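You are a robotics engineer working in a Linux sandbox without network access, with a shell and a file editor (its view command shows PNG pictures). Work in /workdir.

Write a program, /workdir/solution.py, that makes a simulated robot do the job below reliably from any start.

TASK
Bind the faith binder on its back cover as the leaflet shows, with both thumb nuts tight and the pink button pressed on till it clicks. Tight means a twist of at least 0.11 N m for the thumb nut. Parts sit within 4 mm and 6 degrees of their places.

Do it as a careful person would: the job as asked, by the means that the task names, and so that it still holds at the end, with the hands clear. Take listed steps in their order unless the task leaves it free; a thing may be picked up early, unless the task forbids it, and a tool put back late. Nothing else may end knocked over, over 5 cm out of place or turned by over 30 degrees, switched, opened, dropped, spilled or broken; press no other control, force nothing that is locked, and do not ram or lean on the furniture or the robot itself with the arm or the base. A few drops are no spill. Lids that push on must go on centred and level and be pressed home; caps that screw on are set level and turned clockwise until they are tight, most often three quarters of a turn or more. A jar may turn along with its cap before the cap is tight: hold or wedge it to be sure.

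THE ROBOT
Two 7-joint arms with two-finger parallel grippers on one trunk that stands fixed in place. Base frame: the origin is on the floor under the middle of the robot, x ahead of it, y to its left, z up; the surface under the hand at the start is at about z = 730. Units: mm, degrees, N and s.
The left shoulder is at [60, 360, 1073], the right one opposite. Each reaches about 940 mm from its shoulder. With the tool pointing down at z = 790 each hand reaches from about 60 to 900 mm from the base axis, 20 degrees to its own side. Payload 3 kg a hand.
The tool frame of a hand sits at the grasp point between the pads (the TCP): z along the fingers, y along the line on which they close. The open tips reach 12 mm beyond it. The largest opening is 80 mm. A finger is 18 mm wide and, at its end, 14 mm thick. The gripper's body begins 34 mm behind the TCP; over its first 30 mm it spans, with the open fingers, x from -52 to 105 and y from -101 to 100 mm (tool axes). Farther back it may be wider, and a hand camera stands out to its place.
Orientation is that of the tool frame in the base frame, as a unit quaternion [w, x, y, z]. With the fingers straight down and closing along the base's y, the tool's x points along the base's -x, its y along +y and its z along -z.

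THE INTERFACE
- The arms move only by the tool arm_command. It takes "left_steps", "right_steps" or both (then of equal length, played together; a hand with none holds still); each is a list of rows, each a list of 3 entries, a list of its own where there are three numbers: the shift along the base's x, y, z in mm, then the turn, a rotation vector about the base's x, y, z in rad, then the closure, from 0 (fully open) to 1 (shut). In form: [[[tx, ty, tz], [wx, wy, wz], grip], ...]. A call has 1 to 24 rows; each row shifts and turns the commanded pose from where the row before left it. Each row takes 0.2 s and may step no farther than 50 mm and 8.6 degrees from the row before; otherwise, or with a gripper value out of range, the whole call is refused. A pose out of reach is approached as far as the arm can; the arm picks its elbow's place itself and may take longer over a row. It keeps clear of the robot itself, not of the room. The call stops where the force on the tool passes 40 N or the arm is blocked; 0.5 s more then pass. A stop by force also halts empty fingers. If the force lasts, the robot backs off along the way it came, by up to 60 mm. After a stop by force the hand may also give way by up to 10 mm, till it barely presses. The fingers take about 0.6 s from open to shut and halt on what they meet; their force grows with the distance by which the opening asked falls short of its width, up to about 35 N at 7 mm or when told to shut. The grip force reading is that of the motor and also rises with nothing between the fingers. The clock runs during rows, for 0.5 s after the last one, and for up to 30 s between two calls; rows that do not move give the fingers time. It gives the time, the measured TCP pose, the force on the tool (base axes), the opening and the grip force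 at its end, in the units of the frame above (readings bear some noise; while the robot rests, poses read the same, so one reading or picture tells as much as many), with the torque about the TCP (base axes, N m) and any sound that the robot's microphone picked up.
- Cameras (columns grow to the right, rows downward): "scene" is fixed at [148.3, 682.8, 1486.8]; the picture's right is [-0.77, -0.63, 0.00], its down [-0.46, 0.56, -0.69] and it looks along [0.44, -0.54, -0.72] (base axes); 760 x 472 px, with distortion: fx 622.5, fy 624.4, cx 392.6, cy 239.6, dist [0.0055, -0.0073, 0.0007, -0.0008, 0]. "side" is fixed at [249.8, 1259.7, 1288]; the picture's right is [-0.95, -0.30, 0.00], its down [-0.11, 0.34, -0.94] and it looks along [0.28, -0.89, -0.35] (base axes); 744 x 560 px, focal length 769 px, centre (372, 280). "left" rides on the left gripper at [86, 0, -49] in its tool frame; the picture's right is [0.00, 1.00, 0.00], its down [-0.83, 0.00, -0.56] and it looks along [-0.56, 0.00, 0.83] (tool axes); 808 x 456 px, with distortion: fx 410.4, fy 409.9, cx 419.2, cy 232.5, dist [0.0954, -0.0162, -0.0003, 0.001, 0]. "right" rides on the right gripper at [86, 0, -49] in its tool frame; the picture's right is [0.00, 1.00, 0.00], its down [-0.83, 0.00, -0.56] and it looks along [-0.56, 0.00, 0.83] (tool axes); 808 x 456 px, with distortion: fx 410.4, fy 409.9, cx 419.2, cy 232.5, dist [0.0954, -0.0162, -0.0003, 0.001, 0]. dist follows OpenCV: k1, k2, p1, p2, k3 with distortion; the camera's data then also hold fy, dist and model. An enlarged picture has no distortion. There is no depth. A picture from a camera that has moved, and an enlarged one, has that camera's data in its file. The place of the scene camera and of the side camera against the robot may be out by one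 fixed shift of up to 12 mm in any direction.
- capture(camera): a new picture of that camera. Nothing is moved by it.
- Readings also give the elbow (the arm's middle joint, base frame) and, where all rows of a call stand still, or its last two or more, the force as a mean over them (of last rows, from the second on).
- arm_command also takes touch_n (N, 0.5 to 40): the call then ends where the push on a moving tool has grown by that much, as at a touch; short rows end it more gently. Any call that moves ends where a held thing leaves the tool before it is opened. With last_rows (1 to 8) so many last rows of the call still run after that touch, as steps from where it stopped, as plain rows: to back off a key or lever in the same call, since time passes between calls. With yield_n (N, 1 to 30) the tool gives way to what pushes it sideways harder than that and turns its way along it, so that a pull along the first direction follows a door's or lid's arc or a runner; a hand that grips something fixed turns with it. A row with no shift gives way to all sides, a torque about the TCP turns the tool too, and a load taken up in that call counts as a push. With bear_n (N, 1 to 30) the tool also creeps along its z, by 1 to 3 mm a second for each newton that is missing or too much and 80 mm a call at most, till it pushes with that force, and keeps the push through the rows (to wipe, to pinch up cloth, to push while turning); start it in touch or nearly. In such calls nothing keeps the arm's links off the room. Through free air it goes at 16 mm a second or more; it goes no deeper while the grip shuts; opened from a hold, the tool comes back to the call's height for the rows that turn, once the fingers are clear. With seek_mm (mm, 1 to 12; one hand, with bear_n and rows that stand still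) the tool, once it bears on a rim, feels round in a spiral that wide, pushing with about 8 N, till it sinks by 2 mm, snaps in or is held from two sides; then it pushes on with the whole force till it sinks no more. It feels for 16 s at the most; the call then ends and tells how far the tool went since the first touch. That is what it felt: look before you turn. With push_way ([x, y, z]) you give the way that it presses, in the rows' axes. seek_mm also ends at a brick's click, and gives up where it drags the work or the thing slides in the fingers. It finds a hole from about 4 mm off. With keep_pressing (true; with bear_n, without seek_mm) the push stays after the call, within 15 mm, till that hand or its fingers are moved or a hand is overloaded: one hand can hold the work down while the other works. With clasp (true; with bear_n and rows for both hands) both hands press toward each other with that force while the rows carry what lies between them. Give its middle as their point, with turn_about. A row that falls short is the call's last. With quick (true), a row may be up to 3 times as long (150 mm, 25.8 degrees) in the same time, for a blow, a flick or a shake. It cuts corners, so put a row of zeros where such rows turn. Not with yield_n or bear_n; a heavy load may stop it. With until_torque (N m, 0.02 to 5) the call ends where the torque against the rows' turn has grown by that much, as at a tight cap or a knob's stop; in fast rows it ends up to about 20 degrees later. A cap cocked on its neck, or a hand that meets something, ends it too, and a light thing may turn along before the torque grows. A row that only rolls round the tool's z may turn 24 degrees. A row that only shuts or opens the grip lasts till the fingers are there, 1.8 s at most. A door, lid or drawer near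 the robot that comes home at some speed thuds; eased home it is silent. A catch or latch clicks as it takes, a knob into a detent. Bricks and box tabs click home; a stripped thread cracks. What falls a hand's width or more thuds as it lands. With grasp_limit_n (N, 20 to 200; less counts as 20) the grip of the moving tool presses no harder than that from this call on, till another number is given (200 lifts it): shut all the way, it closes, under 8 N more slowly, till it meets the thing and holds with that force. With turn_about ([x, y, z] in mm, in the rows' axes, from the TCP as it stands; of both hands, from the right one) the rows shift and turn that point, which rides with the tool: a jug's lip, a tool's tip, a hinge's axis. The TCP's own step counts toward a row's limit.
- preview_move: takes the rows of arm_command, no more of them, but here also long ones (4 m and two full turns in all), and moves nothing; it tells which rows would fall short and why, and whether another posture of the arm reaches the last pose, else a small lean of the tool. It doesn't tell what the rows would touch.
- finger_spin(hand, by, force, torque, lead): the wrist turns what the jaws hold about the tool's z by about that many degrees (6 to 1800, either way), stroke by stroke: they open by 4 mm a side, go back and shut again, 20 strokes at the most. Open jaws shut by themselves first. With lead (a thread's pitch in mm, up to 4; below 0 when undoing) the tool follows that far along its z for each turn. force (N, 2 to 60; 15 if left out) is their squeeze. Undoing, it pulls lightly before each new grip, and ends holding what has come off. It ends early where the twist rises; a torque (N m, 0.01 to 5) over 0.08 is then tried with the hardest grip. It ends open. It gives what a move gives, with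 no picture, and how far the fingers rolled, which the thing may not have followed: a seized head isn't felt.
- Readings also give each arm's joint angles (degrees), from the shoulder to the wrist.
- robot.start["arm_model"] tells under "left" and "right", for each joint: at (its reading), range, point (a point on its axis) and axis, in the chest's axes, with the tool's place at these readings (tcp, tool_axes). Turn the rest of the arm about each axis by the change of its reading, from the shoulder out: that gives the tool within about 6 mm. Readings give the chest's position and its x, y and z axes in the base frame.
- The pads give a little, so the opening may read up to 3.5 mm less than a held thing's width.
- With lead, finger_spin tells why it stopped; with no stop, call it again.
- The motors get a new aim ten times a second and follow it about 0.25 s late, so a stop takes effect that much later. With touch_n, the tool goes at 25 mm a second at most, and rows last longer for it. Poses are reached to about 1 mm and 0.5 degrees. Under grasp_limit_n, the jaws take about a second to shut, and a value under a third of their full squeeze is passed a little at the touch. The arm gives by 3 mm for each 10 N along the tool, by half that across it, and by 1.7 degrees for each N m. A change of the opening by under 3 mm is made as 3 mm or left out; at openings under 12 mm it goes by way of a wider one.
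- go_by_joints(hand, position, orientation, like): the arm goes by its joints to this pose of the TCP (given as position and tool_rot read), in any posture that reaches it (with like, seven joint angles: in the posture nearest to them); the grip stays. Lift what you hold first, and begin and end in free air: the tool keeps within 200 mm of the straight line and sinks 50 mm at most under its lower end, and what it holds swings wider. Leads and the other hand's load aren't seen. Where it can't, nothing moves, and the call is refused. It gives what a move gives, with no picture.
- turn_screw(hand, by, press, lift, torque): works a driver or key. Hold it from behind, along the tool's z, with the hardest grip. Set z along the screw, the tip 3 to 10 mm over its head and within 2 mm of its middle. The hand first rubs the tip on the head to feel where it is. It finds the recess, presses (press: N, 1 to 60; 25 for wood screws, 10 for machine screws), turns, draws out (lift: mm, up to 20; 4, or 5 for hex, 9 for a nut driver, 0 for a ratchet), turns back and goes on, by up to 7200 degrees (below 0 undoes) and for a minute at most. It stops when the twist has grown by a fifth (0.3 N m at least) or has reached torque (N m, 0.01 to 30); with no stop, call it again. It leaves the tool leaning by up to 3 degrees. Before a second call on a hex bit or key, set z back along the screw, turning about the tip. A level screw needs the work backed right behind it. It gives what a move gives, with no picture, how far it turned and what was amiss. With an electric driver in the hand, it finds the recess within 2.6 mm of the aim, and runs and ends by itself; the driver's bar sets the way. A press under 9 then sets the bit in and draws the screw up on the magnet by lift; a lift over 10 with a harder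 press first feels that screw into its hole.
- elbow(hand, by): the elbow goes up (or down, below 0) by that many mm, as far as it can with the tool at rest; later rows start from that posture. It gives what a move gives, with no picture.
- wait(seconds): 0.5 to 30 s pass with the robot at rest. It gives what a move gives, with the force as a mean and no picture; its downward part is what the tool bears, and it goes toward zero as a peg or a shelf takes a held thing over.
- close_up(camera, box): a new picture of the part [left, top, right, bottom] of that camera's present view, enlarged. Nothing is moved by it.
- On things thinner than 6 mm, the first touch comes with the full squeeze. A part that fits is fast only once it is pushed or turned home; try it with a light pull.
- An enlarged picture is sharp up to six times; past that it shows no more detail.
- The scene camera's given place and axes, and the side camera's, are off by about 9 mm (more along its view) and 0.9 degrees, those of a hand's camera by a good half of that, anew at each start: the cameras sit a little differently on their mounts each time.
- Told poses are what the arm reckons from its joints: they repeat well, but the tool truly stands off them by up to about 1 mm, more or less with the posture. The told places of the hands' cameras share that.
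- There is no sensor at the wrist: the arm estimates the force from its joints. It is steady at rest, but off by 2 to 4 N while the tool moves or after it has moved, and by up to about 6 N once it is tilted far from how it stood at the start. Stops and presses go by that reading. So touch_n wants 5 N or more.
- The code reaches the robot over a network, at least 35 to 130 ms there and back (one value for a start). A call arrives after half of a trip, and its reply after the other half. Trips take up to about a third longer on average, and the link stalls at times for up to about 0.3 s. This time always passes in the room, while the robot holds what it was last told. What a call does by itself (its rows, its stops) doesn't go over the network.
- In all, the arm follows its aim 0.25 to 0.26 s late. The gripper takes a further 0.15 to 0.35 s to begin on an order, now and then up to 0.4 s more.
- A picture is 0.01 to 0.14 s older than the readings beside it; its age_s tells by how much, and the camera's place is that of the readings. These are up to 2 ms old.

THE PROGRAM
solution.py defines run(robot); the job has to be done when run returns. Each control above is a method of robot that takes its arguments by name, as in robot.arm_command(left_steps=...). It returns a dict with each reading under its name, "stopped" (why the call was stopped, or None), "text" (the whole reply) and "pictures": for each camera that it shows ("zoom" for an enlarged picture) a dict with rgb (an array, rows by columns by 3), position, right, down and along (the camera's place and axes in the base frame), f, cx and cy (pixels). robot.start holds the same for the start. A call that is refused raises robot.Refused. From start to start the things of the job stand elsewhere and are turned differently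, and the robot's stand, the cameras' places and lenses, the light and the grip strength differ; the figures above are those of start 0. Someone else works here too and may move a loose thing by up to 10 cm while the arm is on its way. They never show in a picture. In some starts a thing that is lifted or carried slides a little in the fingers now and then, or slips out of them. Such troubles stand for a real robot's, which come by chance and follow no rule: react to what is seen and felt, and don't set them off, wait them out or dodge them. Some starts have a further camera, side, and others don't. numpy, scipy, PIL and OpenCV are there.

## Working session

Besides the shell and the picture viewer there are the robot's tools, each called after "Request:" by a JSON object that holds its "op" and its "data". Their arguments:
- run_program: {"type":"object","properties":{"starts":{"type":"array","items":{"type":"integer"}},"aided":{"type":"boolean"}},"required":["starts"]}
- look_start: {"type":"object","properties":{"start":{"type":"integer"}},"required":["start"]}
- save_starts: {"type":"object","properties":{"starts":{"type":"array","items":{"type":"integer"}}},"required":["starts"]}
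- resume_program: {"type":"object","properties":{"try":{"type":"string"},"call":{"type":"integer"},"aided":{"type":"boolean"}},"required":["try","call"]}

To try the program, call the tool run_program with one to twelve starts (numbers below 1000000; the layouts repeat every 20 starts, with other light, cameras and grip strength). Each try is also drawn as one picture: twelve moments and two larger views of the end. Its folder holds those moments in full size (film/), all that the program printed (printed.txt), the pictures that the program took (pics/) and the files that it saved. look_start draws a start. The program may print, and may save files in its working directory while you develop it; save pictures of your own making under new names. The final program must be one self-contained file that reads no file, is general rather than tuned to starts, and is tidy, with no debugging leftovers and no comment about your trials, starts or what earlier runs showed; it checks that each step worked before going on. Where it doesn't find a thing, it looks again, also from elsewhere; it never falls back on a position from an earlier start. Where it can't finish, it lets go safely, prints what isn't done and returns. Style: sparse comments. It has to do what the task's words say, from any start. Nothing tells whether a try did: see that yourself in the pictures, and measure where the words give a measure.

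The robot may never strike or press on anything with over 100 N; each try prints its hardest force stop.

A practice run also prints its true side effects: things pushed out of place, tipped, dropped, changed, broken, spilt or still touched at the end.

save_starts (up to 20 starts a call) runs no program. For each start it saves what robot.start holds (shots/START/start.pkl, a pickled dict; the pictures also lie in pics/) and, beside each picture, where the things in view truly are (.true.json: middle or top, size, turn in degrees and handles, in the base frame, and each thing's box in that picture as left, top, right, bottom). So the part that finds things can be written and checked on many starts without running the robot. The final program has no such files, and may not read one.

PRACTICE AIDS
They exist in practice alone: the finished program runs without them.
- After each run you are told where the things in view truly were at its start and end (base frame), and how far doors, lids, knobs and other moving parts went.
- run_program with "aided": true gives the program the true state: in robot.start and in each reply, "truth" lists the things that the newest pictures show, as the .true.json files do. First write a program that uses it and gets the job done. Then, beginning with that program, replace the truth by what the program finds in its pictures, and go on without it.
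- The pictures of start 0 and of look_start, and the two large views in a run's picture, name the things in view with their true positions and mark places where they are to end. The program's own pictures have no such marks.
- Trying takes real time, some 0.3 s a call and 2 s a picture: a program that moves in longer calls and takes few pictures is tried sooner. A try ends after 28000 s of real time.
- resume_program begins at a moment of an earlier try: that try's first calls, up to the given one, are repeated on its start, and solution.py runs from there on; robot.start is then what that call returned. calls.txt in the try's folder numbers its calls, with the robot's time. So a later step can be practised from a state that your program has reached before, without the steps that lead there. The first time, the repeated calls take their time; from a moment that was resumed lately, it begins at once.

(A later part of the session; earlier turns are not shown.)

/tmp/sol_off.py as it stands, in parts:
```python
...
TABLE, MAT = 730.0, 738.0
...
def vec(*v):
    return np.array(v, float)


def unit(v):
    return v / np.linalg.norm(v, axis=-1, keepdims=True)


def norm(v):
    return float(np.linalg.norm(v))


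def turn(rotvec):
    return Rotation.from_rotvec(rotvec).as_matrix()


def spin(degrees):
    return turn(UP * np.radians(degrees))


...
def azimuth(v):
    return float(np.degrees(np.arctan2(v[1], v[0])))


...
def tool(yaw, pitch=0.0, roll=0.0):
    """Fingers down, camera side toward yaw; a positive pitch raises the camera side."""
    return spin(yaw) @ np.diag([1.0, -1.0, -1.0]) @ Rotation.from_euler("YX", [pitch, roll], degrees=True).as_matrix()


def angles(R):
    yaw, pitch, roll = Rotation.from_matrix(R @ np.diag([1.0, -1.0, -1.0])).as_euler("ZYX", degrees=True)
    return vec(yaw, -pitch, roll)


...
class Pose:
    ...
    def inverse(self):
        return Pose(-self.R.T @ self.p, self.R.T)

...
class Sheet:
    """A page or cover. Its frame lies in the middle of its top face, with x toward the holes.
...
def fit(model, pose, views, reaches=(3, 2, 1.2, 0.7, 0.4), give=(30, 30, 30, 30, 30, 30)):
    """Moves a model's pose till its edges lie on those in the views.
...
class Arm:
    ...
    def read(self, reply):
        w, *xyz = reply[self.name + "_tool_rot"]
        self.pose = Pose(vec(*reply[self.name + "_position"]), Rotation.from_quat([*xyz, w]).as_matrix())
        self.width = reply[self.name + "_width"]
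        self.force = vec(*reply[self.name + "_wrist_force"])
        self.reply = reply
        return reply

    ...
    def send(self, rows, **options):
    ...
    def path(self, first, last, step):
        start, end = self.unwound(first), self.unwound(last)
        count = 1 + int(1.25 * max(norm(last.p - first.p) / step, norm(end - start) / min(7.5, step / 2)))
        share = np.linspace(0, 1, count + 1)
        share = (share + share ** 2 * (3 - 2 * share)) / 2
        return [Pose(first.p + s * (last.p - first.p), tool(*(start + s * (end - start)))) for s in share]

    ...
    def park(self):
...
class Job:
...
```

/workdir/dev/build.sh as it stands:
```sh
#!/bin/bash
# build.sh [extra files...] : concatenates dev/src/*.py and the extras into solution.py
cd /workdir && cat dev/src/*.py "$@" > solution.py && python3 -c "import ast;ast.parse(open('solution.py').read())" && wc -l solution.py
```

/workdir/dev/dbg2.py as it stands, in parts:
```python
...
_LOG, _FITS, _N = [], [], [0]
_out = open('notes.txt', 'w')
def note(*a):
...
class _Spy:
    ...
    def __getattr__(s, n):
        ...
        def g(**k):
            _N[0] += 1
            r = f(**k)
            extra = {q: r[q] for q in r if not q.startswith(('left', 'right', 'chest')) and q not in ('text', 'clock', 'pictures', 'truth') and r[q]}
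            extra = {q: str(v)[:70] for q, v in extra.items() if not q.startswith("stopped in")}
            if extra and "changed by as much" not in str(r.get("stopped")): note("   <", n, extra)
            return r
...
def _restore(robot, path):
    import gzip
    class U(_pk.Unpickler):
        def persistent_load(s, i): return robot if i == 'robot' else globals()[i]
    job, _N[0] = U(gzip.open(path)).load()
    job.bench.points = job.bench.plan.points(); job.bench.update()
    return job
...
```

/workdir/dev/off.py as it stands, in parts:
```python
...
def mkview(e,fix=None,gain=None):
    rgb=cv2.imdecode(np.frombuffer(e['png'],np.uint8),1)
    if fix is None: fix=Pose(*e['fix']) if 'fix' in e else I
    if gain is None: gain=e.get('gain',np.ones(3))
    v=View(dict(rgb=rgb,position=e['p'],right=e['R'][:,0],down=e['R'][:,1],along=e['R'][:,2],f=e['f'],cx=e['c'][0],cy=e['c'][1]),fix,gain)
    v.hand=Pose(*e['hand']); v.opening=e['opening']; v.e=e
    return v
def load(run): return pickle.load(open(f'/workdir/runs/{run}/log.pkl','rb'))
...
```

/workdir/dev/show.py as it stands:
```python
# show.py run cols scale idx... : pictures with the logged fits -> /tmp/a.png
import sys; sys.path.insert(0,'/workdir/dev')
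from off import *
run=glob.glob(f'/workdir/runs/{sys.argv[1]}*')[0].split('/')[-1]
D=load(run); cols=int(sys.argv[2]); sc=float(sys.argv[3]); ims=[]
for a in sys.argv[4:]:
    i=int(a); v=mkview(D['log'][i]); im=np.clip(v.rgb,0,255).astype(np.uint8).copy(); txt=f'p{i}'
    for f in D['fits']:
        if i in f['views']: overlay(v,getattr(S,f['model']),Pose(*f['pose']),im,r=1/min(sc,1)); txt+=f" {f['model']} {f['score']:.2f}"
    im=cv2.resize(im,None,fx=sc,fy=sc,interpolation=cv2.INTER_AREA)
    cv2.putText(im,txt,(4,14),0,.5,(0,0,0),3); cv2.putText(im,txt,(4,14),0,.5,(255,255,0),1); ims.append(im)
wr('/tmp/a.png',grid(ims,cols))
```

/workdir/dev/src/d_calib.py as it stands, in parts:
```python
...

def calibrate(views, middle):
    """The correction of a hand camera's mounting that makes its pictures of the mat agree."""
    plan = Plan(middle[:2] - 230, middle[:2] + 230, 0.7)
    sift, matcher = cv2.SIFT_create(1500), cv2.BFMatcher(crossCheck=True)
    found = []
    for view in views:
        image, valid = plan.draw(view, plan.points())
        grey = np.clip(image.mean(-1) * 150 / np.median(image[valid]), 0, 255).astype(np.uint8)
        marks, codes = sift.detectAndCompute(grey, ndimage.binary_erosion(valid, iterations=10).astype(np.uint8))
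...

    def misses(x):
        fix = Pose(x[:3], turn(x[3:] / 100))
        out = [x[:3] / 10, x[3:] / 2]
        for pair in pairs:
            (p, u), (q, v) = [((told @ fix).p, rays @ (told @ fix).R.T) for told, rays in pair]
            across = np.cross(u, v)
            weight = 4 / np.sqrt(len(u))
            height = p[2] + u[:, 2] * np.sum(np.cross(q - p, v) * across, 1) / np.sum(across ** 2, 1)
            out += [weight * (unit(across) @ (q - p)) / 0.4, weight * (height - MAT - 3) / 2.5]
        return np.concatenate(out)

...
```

View /workdir/runs/018_start32/film.png

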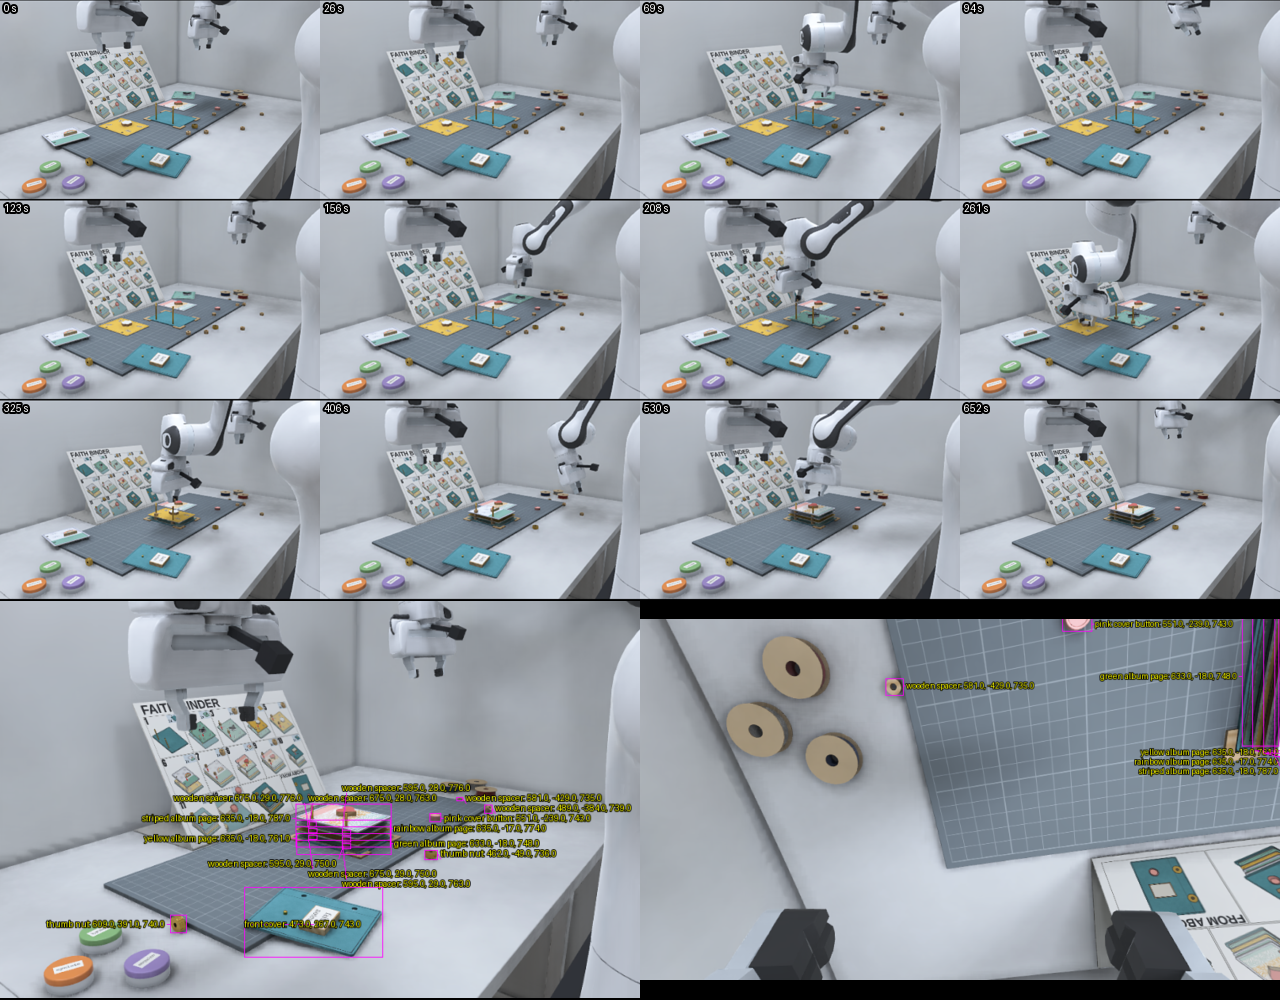

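```bash
cd /workdir; cat dev/kin.py; python3 - <<'EOF'
import pickle,numpy as np
s=pickle.load(open('/workdir/shots/12/start.pkl','rb'))
m=s['arm_model']['right']
for k in m: print(k,m[k])
print(s['right_joint angles'],s['right_elbow'],s['right_position'])
EOF
```

```text
import pickle,numpy as np
from scipy.spatial.transform import Rotation as Rot
M=pickle.load(open('/workdir/shots/0/start.pkl','rb'))['arm_model']
def fk(h,q):
    m=M[h]; P=np.array(m['point']+[m['tcp']]); A=np.array(m['axis'])
    for i in range(7):
        R=Rot.from_rotvec(A[i]/np.linalg.norm(A[i])*np.radians(q[i]-m['at'][i])).as_matrix()
        P[i+1:]=(P[i+1:]-P[i])@R.T+P[i]; A[i+1:]=A[i+1:]@R.T
    return P+[0,0,1073],A
at [13.33, -2.99, 4.58, 134.39, 0.3, 48.56, 17.68]
range [[-164.0, 164.0], [-99.0, 99.0], [-164.0, 164.0], [6.0, 174.0], [-164.0, 164.0], [-33.0, 179.0], [-209.0, 119.0]]
point [[60.0, -360.0, 0.0], [60.0, -360.0, 0.0], [43.9, -363.8, 315.6], [122.3, -338.5, 319.9], [448.6, -233.9, 127.8], [448.6, -233.9, 127.8], [532.5, -207.2, 20.8]]
axis [[0.0, 0.0, 1.0], [-0.2306, 0.9731, 0.0], [-0.0508, -0.012, 0.9986], [-0.3073, 0.9516, -0.0042], [0.7146, 0.2279, -0.6614], [-0.304, 0.9527, -0.0002], [0.0006, -0.0001, -1.0]]
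slides [False, False, False, False, False, False, False]
tcp [532.5, -207.2, -79.2]
tool_axes [[-1.0, -0.0004, -0.0006], [-0.0004, 1.0, -0.0001], [0.0006, -0.0001, -1.0]]
[13.3, -3.0, 4.6, 134.4, 0.3, 48.6, 17.7] [122.0, -338.0, 1393.0] [532.5, -206.9, 993.7]
```

```bash
cd /workdir; grep -n "state" runs/018_start32/notes.txt | tail -2; python3 - <<'EOF'
import sys; sys.path.insert(0,'dev'); from sub import sub
sub('dev/dbg2.py','''            extra = {q: r[q] for''','''            for h in ('left', 'right'):
                if (h + '_steps' in k or k.get('hand') == h) and h + '_elbow' in r:
                    w, *xyz = r[h + '_tool_rot']
                    print(_N[0], n[:5], h[0], *np.round(r[h + '_position']).astype(int), '|', *np.round(angles(Rotation.from_quat([*xyz, w]).as_matrix())).astype(int), '| q', *np.round(r[h + '_joint angles']).astype(int), '| e', *np.round(r[h + '_elbow']).astype(int), '| w', r[h + '_width'], file=_jf, flush=True)
            extra = {q: r[q] for''')
sub('dev/dbg2.py',"_out = open('notes.txt', 'w')","_out = open('notes.txt', 'w'); _jf = open('joints.txt', 'w')")
sub('dev/dbg2.py',"not q.startswith(('left', 'right', 'chest'))","not q.startswith(('left', 'right', 'chest', 'hardest', 'stops so'))")
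EOF
cat > dev/p4.py <<'EOF'


def run(robot):
    robot = _Spy(robot)
    job = Job(robot); a = job.arms[1]
    job.bench.binder = Pose(vec(635, -18, 742), spin(90))
    def go(p, *ang, n=6):
        rows = a.rows([Pose(vec(*p), tool(*ang))], 45)
        r = robot.preview_move(right_steps=[[list(map(float, s)), list(map(float, w)), 0.0] for s, w in rows][:24])
        if not _FITS: print(r['text'], list(r)); _FITS.append(0)
        for k in range(0, len(rows), n): a.send(rows[k:k + n])
        print('--', p, ang, file=_jf)
    job.arms[0].park(); a.park()
    go((500, -384, 850), 180); go((500, -384, 850), 10, 0); go((489, -384, 800), 0, 25); go((489, -384, 800), 0, 45)
    go((540, -398, 1020), 180)
    a.read(robot.elbow(hand='right', by=150)); a.aim = a.pose
    go((500, -384, 850), 330, 0); go((635, -18, 850), 180); go((635, -18, 850), 90);  go((635, -18, 850), 180); go((400, -200, 800), 180); go((800, -300, 800), 200); go((540, -398, 1020), 180)
EOF
dev/build.sh dev/dbg2.py dev/p4.py
```

```text
112:[342|p97] === state 10 after call 342
121:[363|p102] === state 11 after call 363
1607 solution.py
```

Request:
{"op": "resume_program", "data": {"try": "018_start32", "call": 1}}

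```text
start 32: the program crashed; ended at 1 s after 0 calls; force stops 0; side effects: none; picture: runs/021_start32/film.png
truly, at the start (base frame, mm): green album page middle [804.0, -356.0, 744.0], turned -152.0 degrees; wooden spacer middle [526.0, -161.0, 743.0], turned -2.0 degrees; wooden spacer middle [468.0, 7.0, 735.0], turned 175.0 degrees; yellow album page middle [727.0, 150.0, 744.0], turned -90.0 degrees; wooden spacer middle [581.0, -429.0, 735.0], turned 139.0 degrees; wooden spacer middle [502.0, 68.0, 743.0], turned -7.0 degrees; rainbow album page middle [820.0, 328.0, 744.0], turned -104.0 degrees; wooden spacer middle [381.0, -102.0, 735.0], turned -155.0 degrees; wooden spacer middle [489.0, -384.0, 739.0], turned -62.0 degrees; striped album page middle [727.0, -186.0, 744.0], turned -90.0 degrees; wooden spacer middle [380.0, -305.0, 735.0], turned 172.0 degrees; wooden spacer middle [505.0, -346.0, 743.0], turned -57.0 degrees; front cover middle [473.0, 267.0, 743.0], turned 105.0 degrees; thumb nut middle [516.0, 5.0, 744.0], turned -150.0 degrees; thumb nut middle [609.0, 391.0, 740.0], turned -2.0 degrees; pink cover button middle [551.0, -239.0, 743.0], turned -32.0 degrees
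truly, at the end (base frame, mm): green album page middle [804.0, -356.0, 744.0], turned -152.0 degrees; wooden spacer middle [526.0, -161.0, 743.0], turned -2.0 degrees; wooden spacer middle [468.0, 7.0, 735.0], turned 175.0 degrees; yellow album page middle [727.0, 150.0, 744.0], turned -90.0 degrees; wooden spacer middle [581.0, -429.0, 735.0], turned 139.0 degrees; wooden spacer middle [502.0, 68.0, 743.0], turned -7.0 degrees; rainbow album page middle [820.0, 328.0, 744.0], turned -104.0 degrees; wooden spacer middle [381.0, -102.0, 735.0], turned -155.0 degrees; wooden spacer middle [489.0, -384.0, 739.0], turned -62.0 degrees; striped album page middle [727.0, -186.0, 744.0], turned -90.0 degrees; wooden spacer middle [380.0, -305.0, 735.0], turned 172.0 degrees; wooden spacer middle [505.0, -346.0, 743.0], turned -57.0 degrees; front cover middle [473.0, 267.0, 743.0], turned 105.0 degrees; thumb nut middle [516.0, 5.0, 744.0], turned -150.0 degrees; thumb nut middle [609.0, 391.0, 740.0], turned -2.0 degrees; pink cover button middle [551.0, -239.0, 743.0], turned -32.0 degrees
Traceback (most recent call last):
  File "solution.py", line 1595, in run
    job = Job(robot); a = job.arms[1]
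  File "solution.py", line 983, in __init__
    self.arms = left, right = [Arm(robot, name, self.bench) for name in ("left", "right")]
                               ~~~^^^^^^^^^^^^^^^^^^^^^^^^^
  File "solution.py", line 806, in __init__
    self.lens = robot.start["pictures"][name]
                ~~~~~~~~~~~~~~~~~~~~~~~^^^^^^
KeyError: 'left'
```

```bash
cd /workdir; python3 - <<'EOF'
import sys; sys.path.insert(0,'dev'); from sub import sub
sub('dev/p4.py','''    job = Job(robot); a = job.arms[1]
    job.bench.binder = Pose(vec(635, -18, 742), spin(90))
''','''    job = _restore(robot, '/workdir/runs/018_start32/state1.pkl'); a = job.arms[1]
''')
EOF
grep "state 1 " runs/018_start32/notes.txt; dev/build.sh dev/dbg2.py dev/p4.py
```

```text
[77|p28] === state 1 after call 77
1606 solution.py
```

Request:
{"op": "resume_program", "data": {"try": "018_start32", "call": 77}}

```text
start 32: the program ran to its end; ended at 202 s after 61 calls; force stops 0; side effects: none; picture: runs/022_start32/film.png
truly, at the start (base frame, mm): green album page middle [804.0, -356.0, 744.0], turned -152.0 degrees; wooden spacer middle [526.0, -161.0, 743.0], turned -2.0 degrees; wooden spacer middle [468.0, 7.0, 735.0], turned 175.0 degrees; yellow album page middle [727.0, 150.0, 744.0], turned -90.0 degrees; wooden spacer middle [581.0, -429.0, 735.0], turned 139.0 degrees; wooden spacer middle [502.0, 68.0, 743.0], turned -7.0 degrees; rainbow album page middle [820.0, 328.0, 744.0], turned -104.0 degrees; wooden spacer middle [381.0, -102.0, 735.0], turned -155.0 degrees; wooden spacer middle [489.0, -384.0, 739.0], turned -62.0 degrees; striped album page middle [727.0, -186.0, 744.0], turned -90.0 degrees; wooden spacer middle [380.0, -305.0, 735.0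], turned 172.0 degrees; wooden spacer middle [505.0, -346.0, 743.0], turned -57.0 degrees; front cover middle [473.0, 267.0, 743.0], turned 105.0 degrees; thumb nut middle [516.0, 5.0, 744.0], turned -150.0 degrees; thumb nut middle [609.0, 391.0, 740.0], turned -2.0 degrees; pink cover button middle [551.0, -239.0, 743.0], turned -32.0 degrees
truly, at the end (base frame, mm): green album page middle [804.0, -356.0, 744.0], turned -152.0 degrees; wooden spacer middle [526.0, -161.0, 743.0], turned -2.0 degrees; wooden spacer middle [468.0, 7.0, 735.0], turned 175.0 degrees; yellow album page middle [727.0, 150.0, 744.0], turned -90.0 degrees; wooden spacer middle [581.0, -429.0, 735.0], turned 139.0 degrees; wooden spacer middle [502.0, 68.0, 743.0], turned -7.0 degrees; rainbow album page middle [820.0, 328.0, 744.0], turned -104.0 degrees; wooden spacer middle [381.0, -102.0, 735.0], turned -155.0 degrees; wooden spacer middle [489.0, -384.0, 739.0], turned -62.0 degrees; striped album page middle [727.0, -186.0, 744.0], turned -90.0 degrees; wooden spacer middle [380.0, -305.0, 735.0], turned 172.0 degrees; wooden spacer middle [505.0, -346.0, 743.0], turned -57.0 degrees; front cover middle [473.0, 267.0, 743.0], turned 105.0 degrees; thumb nut middle [462.0, -49.0, 736.0], turned 155.0 degrees; thumb nut middle [609.0, 391.0, 740.0], turned -2.0 degrees; pink cover button middle [551.0, -239.0, 743.0], turned -32.0 degrees
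every row is in reach ['stopped', 'text', 'every row is in reach', 'pictures']
```

```bash
cd /workdir; cut -d' ' -f2- runs/022_start32/joints.txt | sed 's/arm_c r //; s/| w.*//'
```

```text
arm_c l 540 360 1020 | 180 0 0 | q 5 -8 -5 136 -1 52 0 | e 99 364 1397 
499 -385 850 | -180 0 0 | q 13 8 -15 149 5 24 -7 | e 182 -354 1376 
(500, -384, 850) (180,)
499 -385 850 | -153 0 0 | q 10 8 -12 149 3 24 -32 | e 183 -357 1376 
499 -385 850 | -114 0 0 | q 5 7 -8 149 2 23 -71 | e 182 -361 1376 
499 -385 851 | -70 0 0 | q 0 7 -3 149 0 24 -113 | e 182 -365 1376 
499 -384 851 | -28 0 0 | q -5 7 2 149 -1 24 -154 | e 181 -368 1376 
499 -385 851 | 3 0 0 | q -9 7 5 149 -2 24 -185 | e 181 -371 1376 
499 -385 851 | 10 0 0 | q -10 7 6 149 -2 24 -192 | e 181 -372 1376 
(500, -384, 850) (10, 0)
488 -385 801 | 0 25 0 | q -16 22 12 161 4 -27 -190 | e 249 -395 1337 
(489, -384, 800) (0, 25)
488 -384 800 | -23 26 0 | q 3 23 6 158 34 -28 -183 | e 259 -342 1332 
488 -385 801 | -54 28 1 | q 68 39 -45 148 79 -1 -174 | e 205 -156 1283 
488 -385 801 | -91 30 0 | q 88 63 -66 143 57 36 -114 | e 146 -67 1189 
488 -385 801 | -132 32 0 | q 80 70 -71 130 50 66 -77 | e 188 -71 1157 
488 -384 801 | -176 35 0 | q 66 70 -72 120 54 88 -45 | e 254 -111 1158 
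488 -385 800 | 139 37 0 | q 57 67 -72 121 67 99 -15 | e 291 -152 1174 
488 -385 801 | 97 39 0 | q 56 62 -72 133 87 97 11 | e 287 -164 1202 
488 -385 800 | 59 42 0 | q 63 55 -72 148 111 85 33 | e 253 -153 1235 
488 -385 801 | 27 43 0 | q 74 49 -69 155 136 64 51 | e 205 -134 1259 
488 -385 801 | 3 45 0 | q 80 47 -65 154 157 44 61 | e 178 -121 1262 
488 -385 801 | 0 45 0 | q 80 47 -64 153 159 41 62 | e 176 -121 1262 
(489, -384, 800) (0, 45)
495 -387 832 | 26 38 0 | q 79 43 -76 154 125 55 57 | e 184 -150 1291 
506 -390 880 | 65 29 0 | q 75 44 -86 145 86 70 45 | e 196 -166 1298 
519 -393 933 | 108 18 0 | q 75 44 -90 133 60 78 21 | e 195 -167 1299 
531 -397 982 | 148 8 0 | q 83 44 -96 130 47 74 -8 | e 166 -160 1308 
538 -398 1017 | 177 1 0 | q 92 40 -103 133 42 66 -33 | e 134 -170 1328 
539 -399 1021 | 180 0 0 | q 93 39 -104 133 42 66 -36 | e 131 -172 1331 
(540, -398, 1020) (180,)
elbow r 538 -400 1021 | 180 0 0 | q 129 11 -134 135 10 53 -12 | e 102 -319 1394 
532 -396 990 | -152 0 0 | q 132 9 -136 139 8 48 -38 | e 109 -330 1394 
521 -392 943 | -112 0 0 | q 131 4 -134 143 5 40 -76 | e 127 -347 1392 
511 -388 896 | -70 0 0 | q 127 -3 -131 146 -4 32 -111 | e 151 -378 1386 
502 -384 859 | -37 0 0 | q 128 -10 -133 148 -16 26 -134 | e 174 -409 1375 
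500 -384 850 | -30 0 0 | q 127 -12 -133 148 -21 26 -138 | e 179 -419 1371 
(500, -384, 850) (330, 0)
526 -313 850 | -59 0 0 | q 136 -16 -134 142 -26 29 -97 | e 206 -416 1360 
564 -209 850 | -101 0 0 | q 145 -28 -130 130 -37 36 -36 | e 257 -421 1326 
603 -104 850 | -145 0 0 | q 154 -45 -125 113 -49 50 21 | e 319 -414 1264 
631 -26 850 | -177 0 0 | q 162 -58 -120 97 -57 61 58 | e 357 -382 1206 
635 -18 850 | -180 0 0 | q 163 -60 -119 95 -58 62 61 | e 361 -378 1199 
(635, -18, 850) (180,)
635 -17 850 | 149 0 0 | q 163 -59 -120 95 -58 62 93 | e 360 -378 1200 
636 -19 850 | 122 0 0 | q 164 -57 -122 96 -54 60 118 | e 357 -372 1208 
636 -21 852 | 121 0 0 | q 164 -57 -122 96 -54 60 119 | e 357 -374 1209 
(635, -18, 850) (90,)
635 -18 850 | 158 0 0 | q 162 -60 -118 95 -59 63 84 | e 362 -381 1195 
636 -17 850 | -180 0 0 | q 161 -62 -116 95 -62 65 63 | e 365 -386 1187 
(635, -18, 850) (180,)
469 -145 814 | 180 0 0 | q 132 -49 -111 138 -71 48 74 | e 289 -500 1259 
400 -200 800 | -180 0 0 | q 120 -43 -110 152 -78 41 77 | e 245 -526 1285 
(400, -200, 800) (180,)
600 -249 800 | -170 0 0 | q 129 -56 -117 120 -69 52 44 | e 295 -535 1218 
800 -299 799 | -160 0 0 | q 149 -74 -121 71 -63 68 10 | e 367 -463 1118 
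800 -299 800 | -160 0 0 | q 149 -74 -121 71 -63 68 10 | e 367 -463 1118 
(800, -300, 800) (200,)
707 -332 878 | -167 -1 0 | q 128 -58 -113 101 -60 64 23 | e 296 -539 1211 
705 -330 878 | -167 0 0 | q 128 -58 -113 102 -60 64 23 | e 295 -539 1212 
(540, -398, 1020) (180,)
```

```bash
cd /workdir
cat > /tmp/t.py <<'EOF'
import sys; sys.path.insert(0,'/workdir/dev')
from off import *
for run in ['011_start9','018_start20','018_start26','018_start32','018_start39']:
    D=load(run); V=[mkview(e) for e in D['log'][:12]]
    f=[f for f in D['fits'] if f['model']=='CUTTING_MAT'][0]; b=[f for f in D['fits'] if f['model']=='BACK'][0]
    mat=Pose(*f['pose']); B=Pose(*b['pose'])
    res=[]
    for hx in (398,400,402):
        for hy in (156,158,160,162,164):
            p,s=fit(Sheet('m',(hx,hy),8.0),mat,V,(5,3,2,1.5),(30,30,.01,.01,.01,5)); res.append((round(s,2),hx,hy,(p.p-B.p).round(1)[:2].tolist(),round(azimuth(p.R[:,0]),2)))
    print(run,B.p.round(1),sorted(res)[::-1][:3])
EOF
python3 /tmp/t.py; python3 dev/show.py 018_start32 3 .6 103 104 111 && cp /tmp/a.png /tmp/b.png; python3 dev/show.py 018_start39 3 .6 91 92 98; cp /tmp/a.png /tmp/c.png;  python3 dev/show.py 018_start26 3 .6 40 46; python3 -c "
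import cv2,numpy as np
cv2.imwrite('/tmp/a.png',np.vstack([cv2.imread(f'/tmp/{k}.png') for k in 'bca']))"; grep -A14 "front cover$" runs/018_start39/notes.txt | head -3; grep -e button runs/018_start39/notes.txt; grep -e "front" runs/018_start39/notes.txt
```

```text
011_start9 [634.4  30.  742. ] [(0.38, 400, 156, [23.7, 3.4], 89.62), (0.37, 400, 162, [22.8, 3.4], 89.74), (0.34, 402, 156, [23.3, 1.8], 89.64)]
018_start20 [685.2  30.2 742. ] [(0.4, 398, 156, [20.1, -0.5], 89.71), (0.39, 400, 156, [19.8, 1.3], 89.77), (0.38, 400, 158, [21.8, 1.4], 89.75)]
018_start26 [735.   79.4 742. ] [(0.4, 398, 160, [24.7, 0.6], 90.12), (0.36, 402, 160, [24.2, 1.9], 89.96), (0.36, 400, 160, [24.2, -0.1], 89.96)]
018_start32 [635.1 -19.3 742. ] [(0.42, 400, 156, [20.8, -0.3], 90.16), (0.41, 400, 158, [22.8, -0.3], 90.14), (0.39, 398, 158, [22.8, -1.1], 90.19)]
018_start39 [684.8 -19.4 742. ] [(0.38, 400, 160, [19.9, -0.4], 90.2), (0.37, 400, 156, [21.8, -1.2], 89.86), (0.36, 400, 158, [20.2, -0.1], 90.04)]
[367|p102] DONE the front cover
[367|p102] === state 14 after call 367
[369|p103] inspect thumb nut [558.4  88.3 743.8] 1 0.79
[476|p136] inspect button [539.1 -93.4 740. ] 30 0.96
[476|p136] SETBACK there is no way to take the button
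[510|p149] seated button [4.4 1.5 3.4] 0.1 0.09
[513|p150] inspect button [539.5 -93.9 739.6] 30 0.97
[517|p151] hover right button [-1.4 -0.3  0.5] 0.8 [ 2. 34.  0.]
[530|p153] inspect button [504.  -25.9 735.1] 2 0.88
[533|p154] hover right button [-0.3 -0.4  0.6] 0.78 [180.  -0.   0.]
[549|p158] button 0.0 [-1.  -1.1  7.2]
[554|p159] seated button [ 1.2 -0.2  0.8] 1.9 0.78
[554|p159] DONE the button
[324|p91] inspect front cover [472.4 306.3 738.1] 3 0.9
[327|p92] hover left front cover [13.8 10.7  2.8] 0.14 [167.  -3.  -1.]
[327|p92] SETBACK the front cover is no longer there
[345|p97] seated front cover [-1.2  0.9  1.7] 0.9 0.49
[347|p98] inspect front cover [451.7 369.2 737.9] 2 0.97
[350|p99] hover left front cover [-0.3 -0.2 -0.4] 0.84 [133.  -1.  -2.]
[367|p102] seated front cover [-1.3  0.2 -0.5] 0.2 0.67
[367|p102] DONE the front cover
```

View /tmp/a.png

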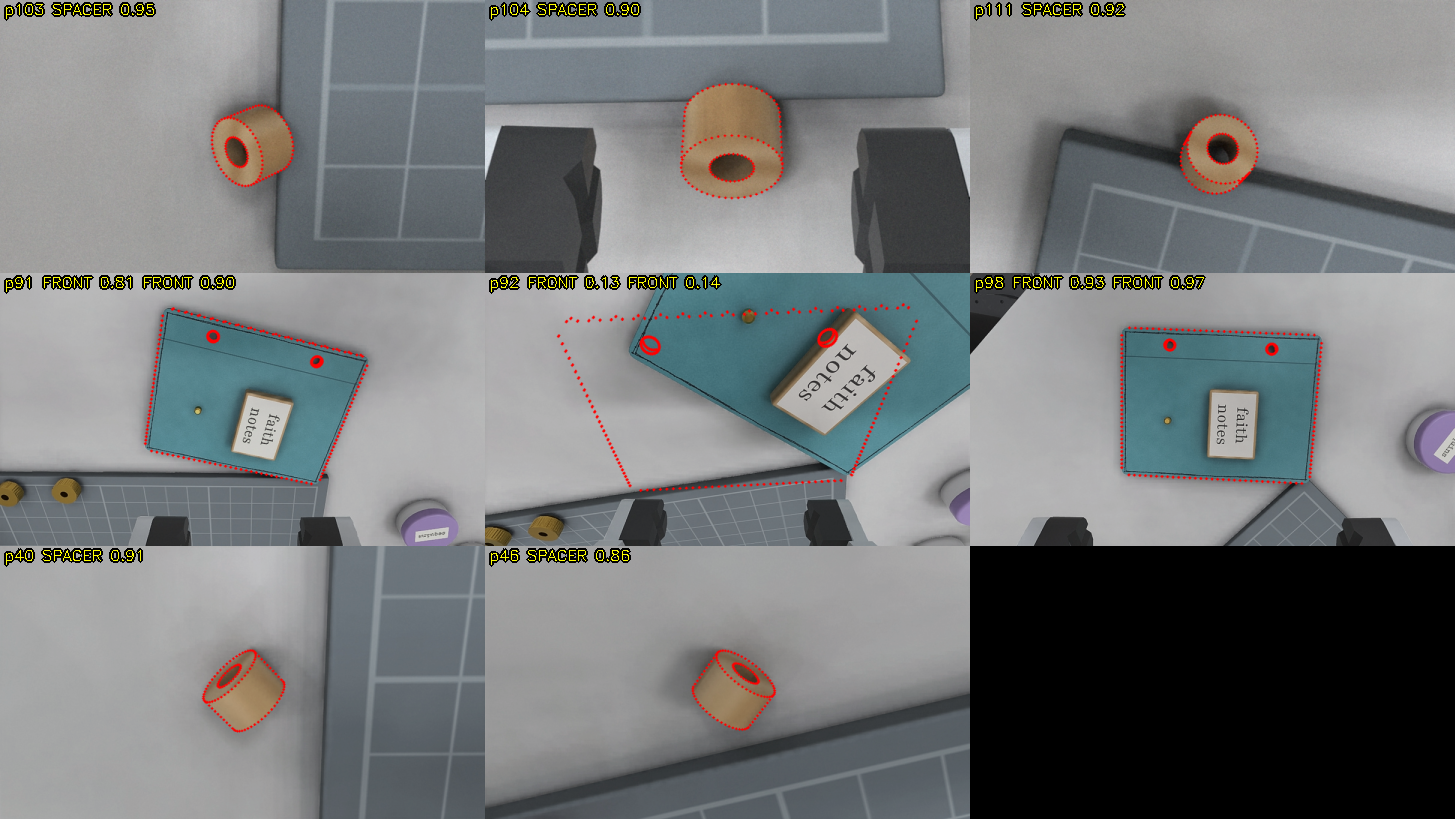

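```bash
cd /workdir; grep -A3 "p104" runs/018_start32/notes.txt | cut -c1-150 | head -5; cat > /tmp/t.py <<'EOF'
import sys; sys.path.insert(0,'/workdir/dev')
from off import *
import time
src=open('/workdir/dev/src/d_calib.py').read()
exec(src.replace("    def misses(x):","    if 1: return pairs\n    def misses(x):").replace("def calibrate","def pairs_of"),S.__dict__)
def solve(pairs,sights,hw=2.5,w=1.0):
    def misses(x):
        fix = Pose(x[:3], turn(x[3:] / 100))
        out = [x[:3] / 10, x[3:] / 2]
        for pair in pairs:
            (p, u), (q, v) = [((told @ fix).p, rays @ (told @ fix).R.T) for told, rays in pair]
            across = np.cross(u, v); weight = 4 / np.sqrt(len(u))
            height = p[2] + u[:, 2] * np.sum(np.cross(q - p, v) * across, 1) / np.sum(across ** 2, 1)
            out += [weight * (unit(across) @ (q - p)) / 0.4, weight * (height - MAT - 3) / hw]
        if sights:
            P=tops(fix,sights)
            out+=[w*(np.linalg.norm(P[:,0]-P[:,1],axis=1)-80)/.03, w*(P-P.mean(0))[...,:2].ravel()/.06]
        return np.concatenate(out)
    x = optimize.least_squares(misses, np.zeros(6)).x
    x = optimize.least_squares(misses, x, loss="soft_l1", f_scale=0.5).x
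    return x
def tops(fix,sights):
    P=[]
    for told,ray in sights:
        c=told@fix; r=c.R@ray; P.append(c.p+r*(810-c.p[2])/r[2])
    return np.reshape(P,(-1,2,3))
for run in ['011_start9','018_start20','018_start26','018_start32','018_start39']:
    D=load(run)
    for arm,s in (('left',1),('right',-1)):
        E=[e for e in D['log'][:12] if e['arm']==arm]
        pairs=S.pairs_of([mkview(e,I) for e in E],vec(660,s*170,0))
        sights=[]
        for f in D['fits']:
            if f['model']=='POST' and D['log'][f['views'][0]]['arm']==arm:
                v=mkview(D['log'][f['views'][0]]); sights.append((v.told,unit(v.camera.inverse()(f['pose'][0]))))
        print(run,arm,[len(p[0][1]) for p in pairs])
        for sg in (None,sights):
            x=solve(pairs,sg); P=tops(Pose(x[:3],turn(x[3:]/100)),sights)
            print('   ',x.round(1),'gap',np.linalg.norm(P[:,0]-P[:,1],axis=1).round(2),P.mean(1)[:,:2].round(1).tolist(),[round(azimuth(p[0]-p[1]),2) for p in P])
EOF
python3 /tmp/t.py
```

```text
[368|p104] hover right spacer [-0.3 -1.   0.4] 0.9 [-1. 45. -0.]
[372|p105] at grip [ 0.18  0.08 -0.03] 0.95 [-12.2   -0.06  19.91] 0.0
[374|p105] SETBACK the spacer was not caught
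[395|p110] seated spacer [ 3.9  0.9 -0.3] 1.3 0.36
011_start9 left [81, 85, 73, 86, 63, 56, 42, 46, 43, 52, 37, 52, 47, 32, 45]
    [-2.2 -6.3 -2.8  0.1 -0.2 -0.8] gap [80.36 79.48] [[634.6, 78.2], [634.8, 79.1]] [0.16, 0.22]
    [-2.1 -5.9 -2.8  0.2 -0.3 -0.8] gap [80.45 79.75] [[635.0, 78.3], [634.9, 78.8]] [0.15, 0.23]
011_start9 right [39, 255, 244, 224, 260, 38, 35, 30, 24, 218, 160, 227, 171, 186, 182]
    [-1.3  4.6 -5.2 -1.1  0.1 -0.5] gap [80.14 79.38] [[634.5, 78.2], [634.5, 78.6]] [0.05, 0.11]
    [-1.1  4.9 -5.3 -1.   0.1 -0.5] gap [80.2  79.54] [[634.7, 78.3], [634.6, 78.4]] [0.03, 0.1]
018_start20 left [20, 39, 46, 55, 40, 23, 18, 20, 27, 42, 23, 28, 28, 22, 30]
    [ 1.2  6.3 -3.4  0.2 -0.7  0.7] gap [80.39 80.06] [[685.9, 78.3], [685.1, 77.9]] [0.02, 0.01]
    [ 1.3  5.8 -3.4  0.1 -0.7  0.7] gap [80.35 79.88] [[685.5, 78.4], [685.2, 78.3]] [0.02, 0.0]
018_start20 right [159, 141, 155, 162, 195, 103, 159, 109, 149, 126]
    [-6.7 -0.7  4.2  0.8  1.4 -1.5] gap [78.34 77.46] [[685.4, 77.1], [684.2, 76.3]] [0.75, 0.63]
    [-5.5 -1.5  1.5  0.5  1.  -1. ] gap [80.  79.2] [[685.2, 77.7], [685.2, 77.6]] [0.38, 0.26]
018_start26 left [21, 53, 38, 41, 71, 16, 16, 23, 19, 21, 20, 16, 34]
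    [ 2.9  0.5 -6.7 -1.  -1.1  0.6] gap [81.48 80.41] [[735.9, 127.6], [735.2, 127.3]] [0.07, 0.12]
    [ 2.8  0.2 -6.4 -1.1 -1.   0.6] gap [81.23 80.02] [[735.6, 127.6], [735.1, 127.5]] [0.07, 0.12]
018_start26 right [78, 105, 40, 124, 103, 17, 126, 22, 166, 25]
    [ 5.7 -4.3  2.3  0.   0.5  0.2] gap [79.57] [[734.8, 127.5]] [-0.19]
    [ 6.1 -4.4  1.7  0.   0.3  0.3] gap [79.99] [[735.1, 127.7]] [-0.29]
018_start32 left [30, 41, 47, 38, 39, 23, 28, 34, 18, 34, 24, 28, 31, 19, 22]
    [-4.7 -0.7  7.6 -1.3  0.   0.4] gap [80.17 78.94] [[635.0, 29.0], [635.4, 29.6]] [0.1, 0.06]
    [-4.7 -0.4  7.7 -1.2  0.1  0.4] gap [80.12 78.95] [[635.2, 28.9], [635.4, 29.4]] [0.1, 0.06]
018_start32 right [20, 221, 206, 178, 187, 36, 23, 29, 19, 343, 183, 236, 208, 210, 151]
    [ 1.5  1.6  2.5 -0.7 -0.7 -0.4] gap [80.62 79.99] [[634.9, 28.7], [635.2, 28.6]] [0.02, -0.08]
    [ 1.5  1.6  2.5 -0.7 -0.6 -0.4] gap [80.6  79.99] [[634.9, 28.6], [635.1, 28.6]] [0.02, -0.07]
018_start39 left [47, 44, 48, 29, 21, 22, 15, 20, 30, 19, 25, 26, 37, 19]
    [-0.  -1.7 -1.5 -0.4 -0.4 -0.2] gap [80.63 79.79] [[684.5, 27.5], [684.5, 27.5]] [0.01, 0.06]
    [-0.1 -1.5 -1.6 -0.3 -0.4 -0.2] gap [80.7  79.96] [[684.6, 27.4], [684.4, 27.4]] [0.03, 0.08]
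018_start39 right [142, 144, 107, 146, 330, 87, 201, 108, 195, 109]
    [-1.2 -4.9 -3.9 -0.4  0.7  0.2] gap [80.53 79.95] [[685.7, 28.7], [685.2, 28.1]] [0.0, -0.02]
    [-1.4 -5.3 -4.2 -0.5  0.8  0.2] gap [80.71 79.98] [[685.4, 28.6], [685.1, 28.5]] [0.03, 0.0]
```

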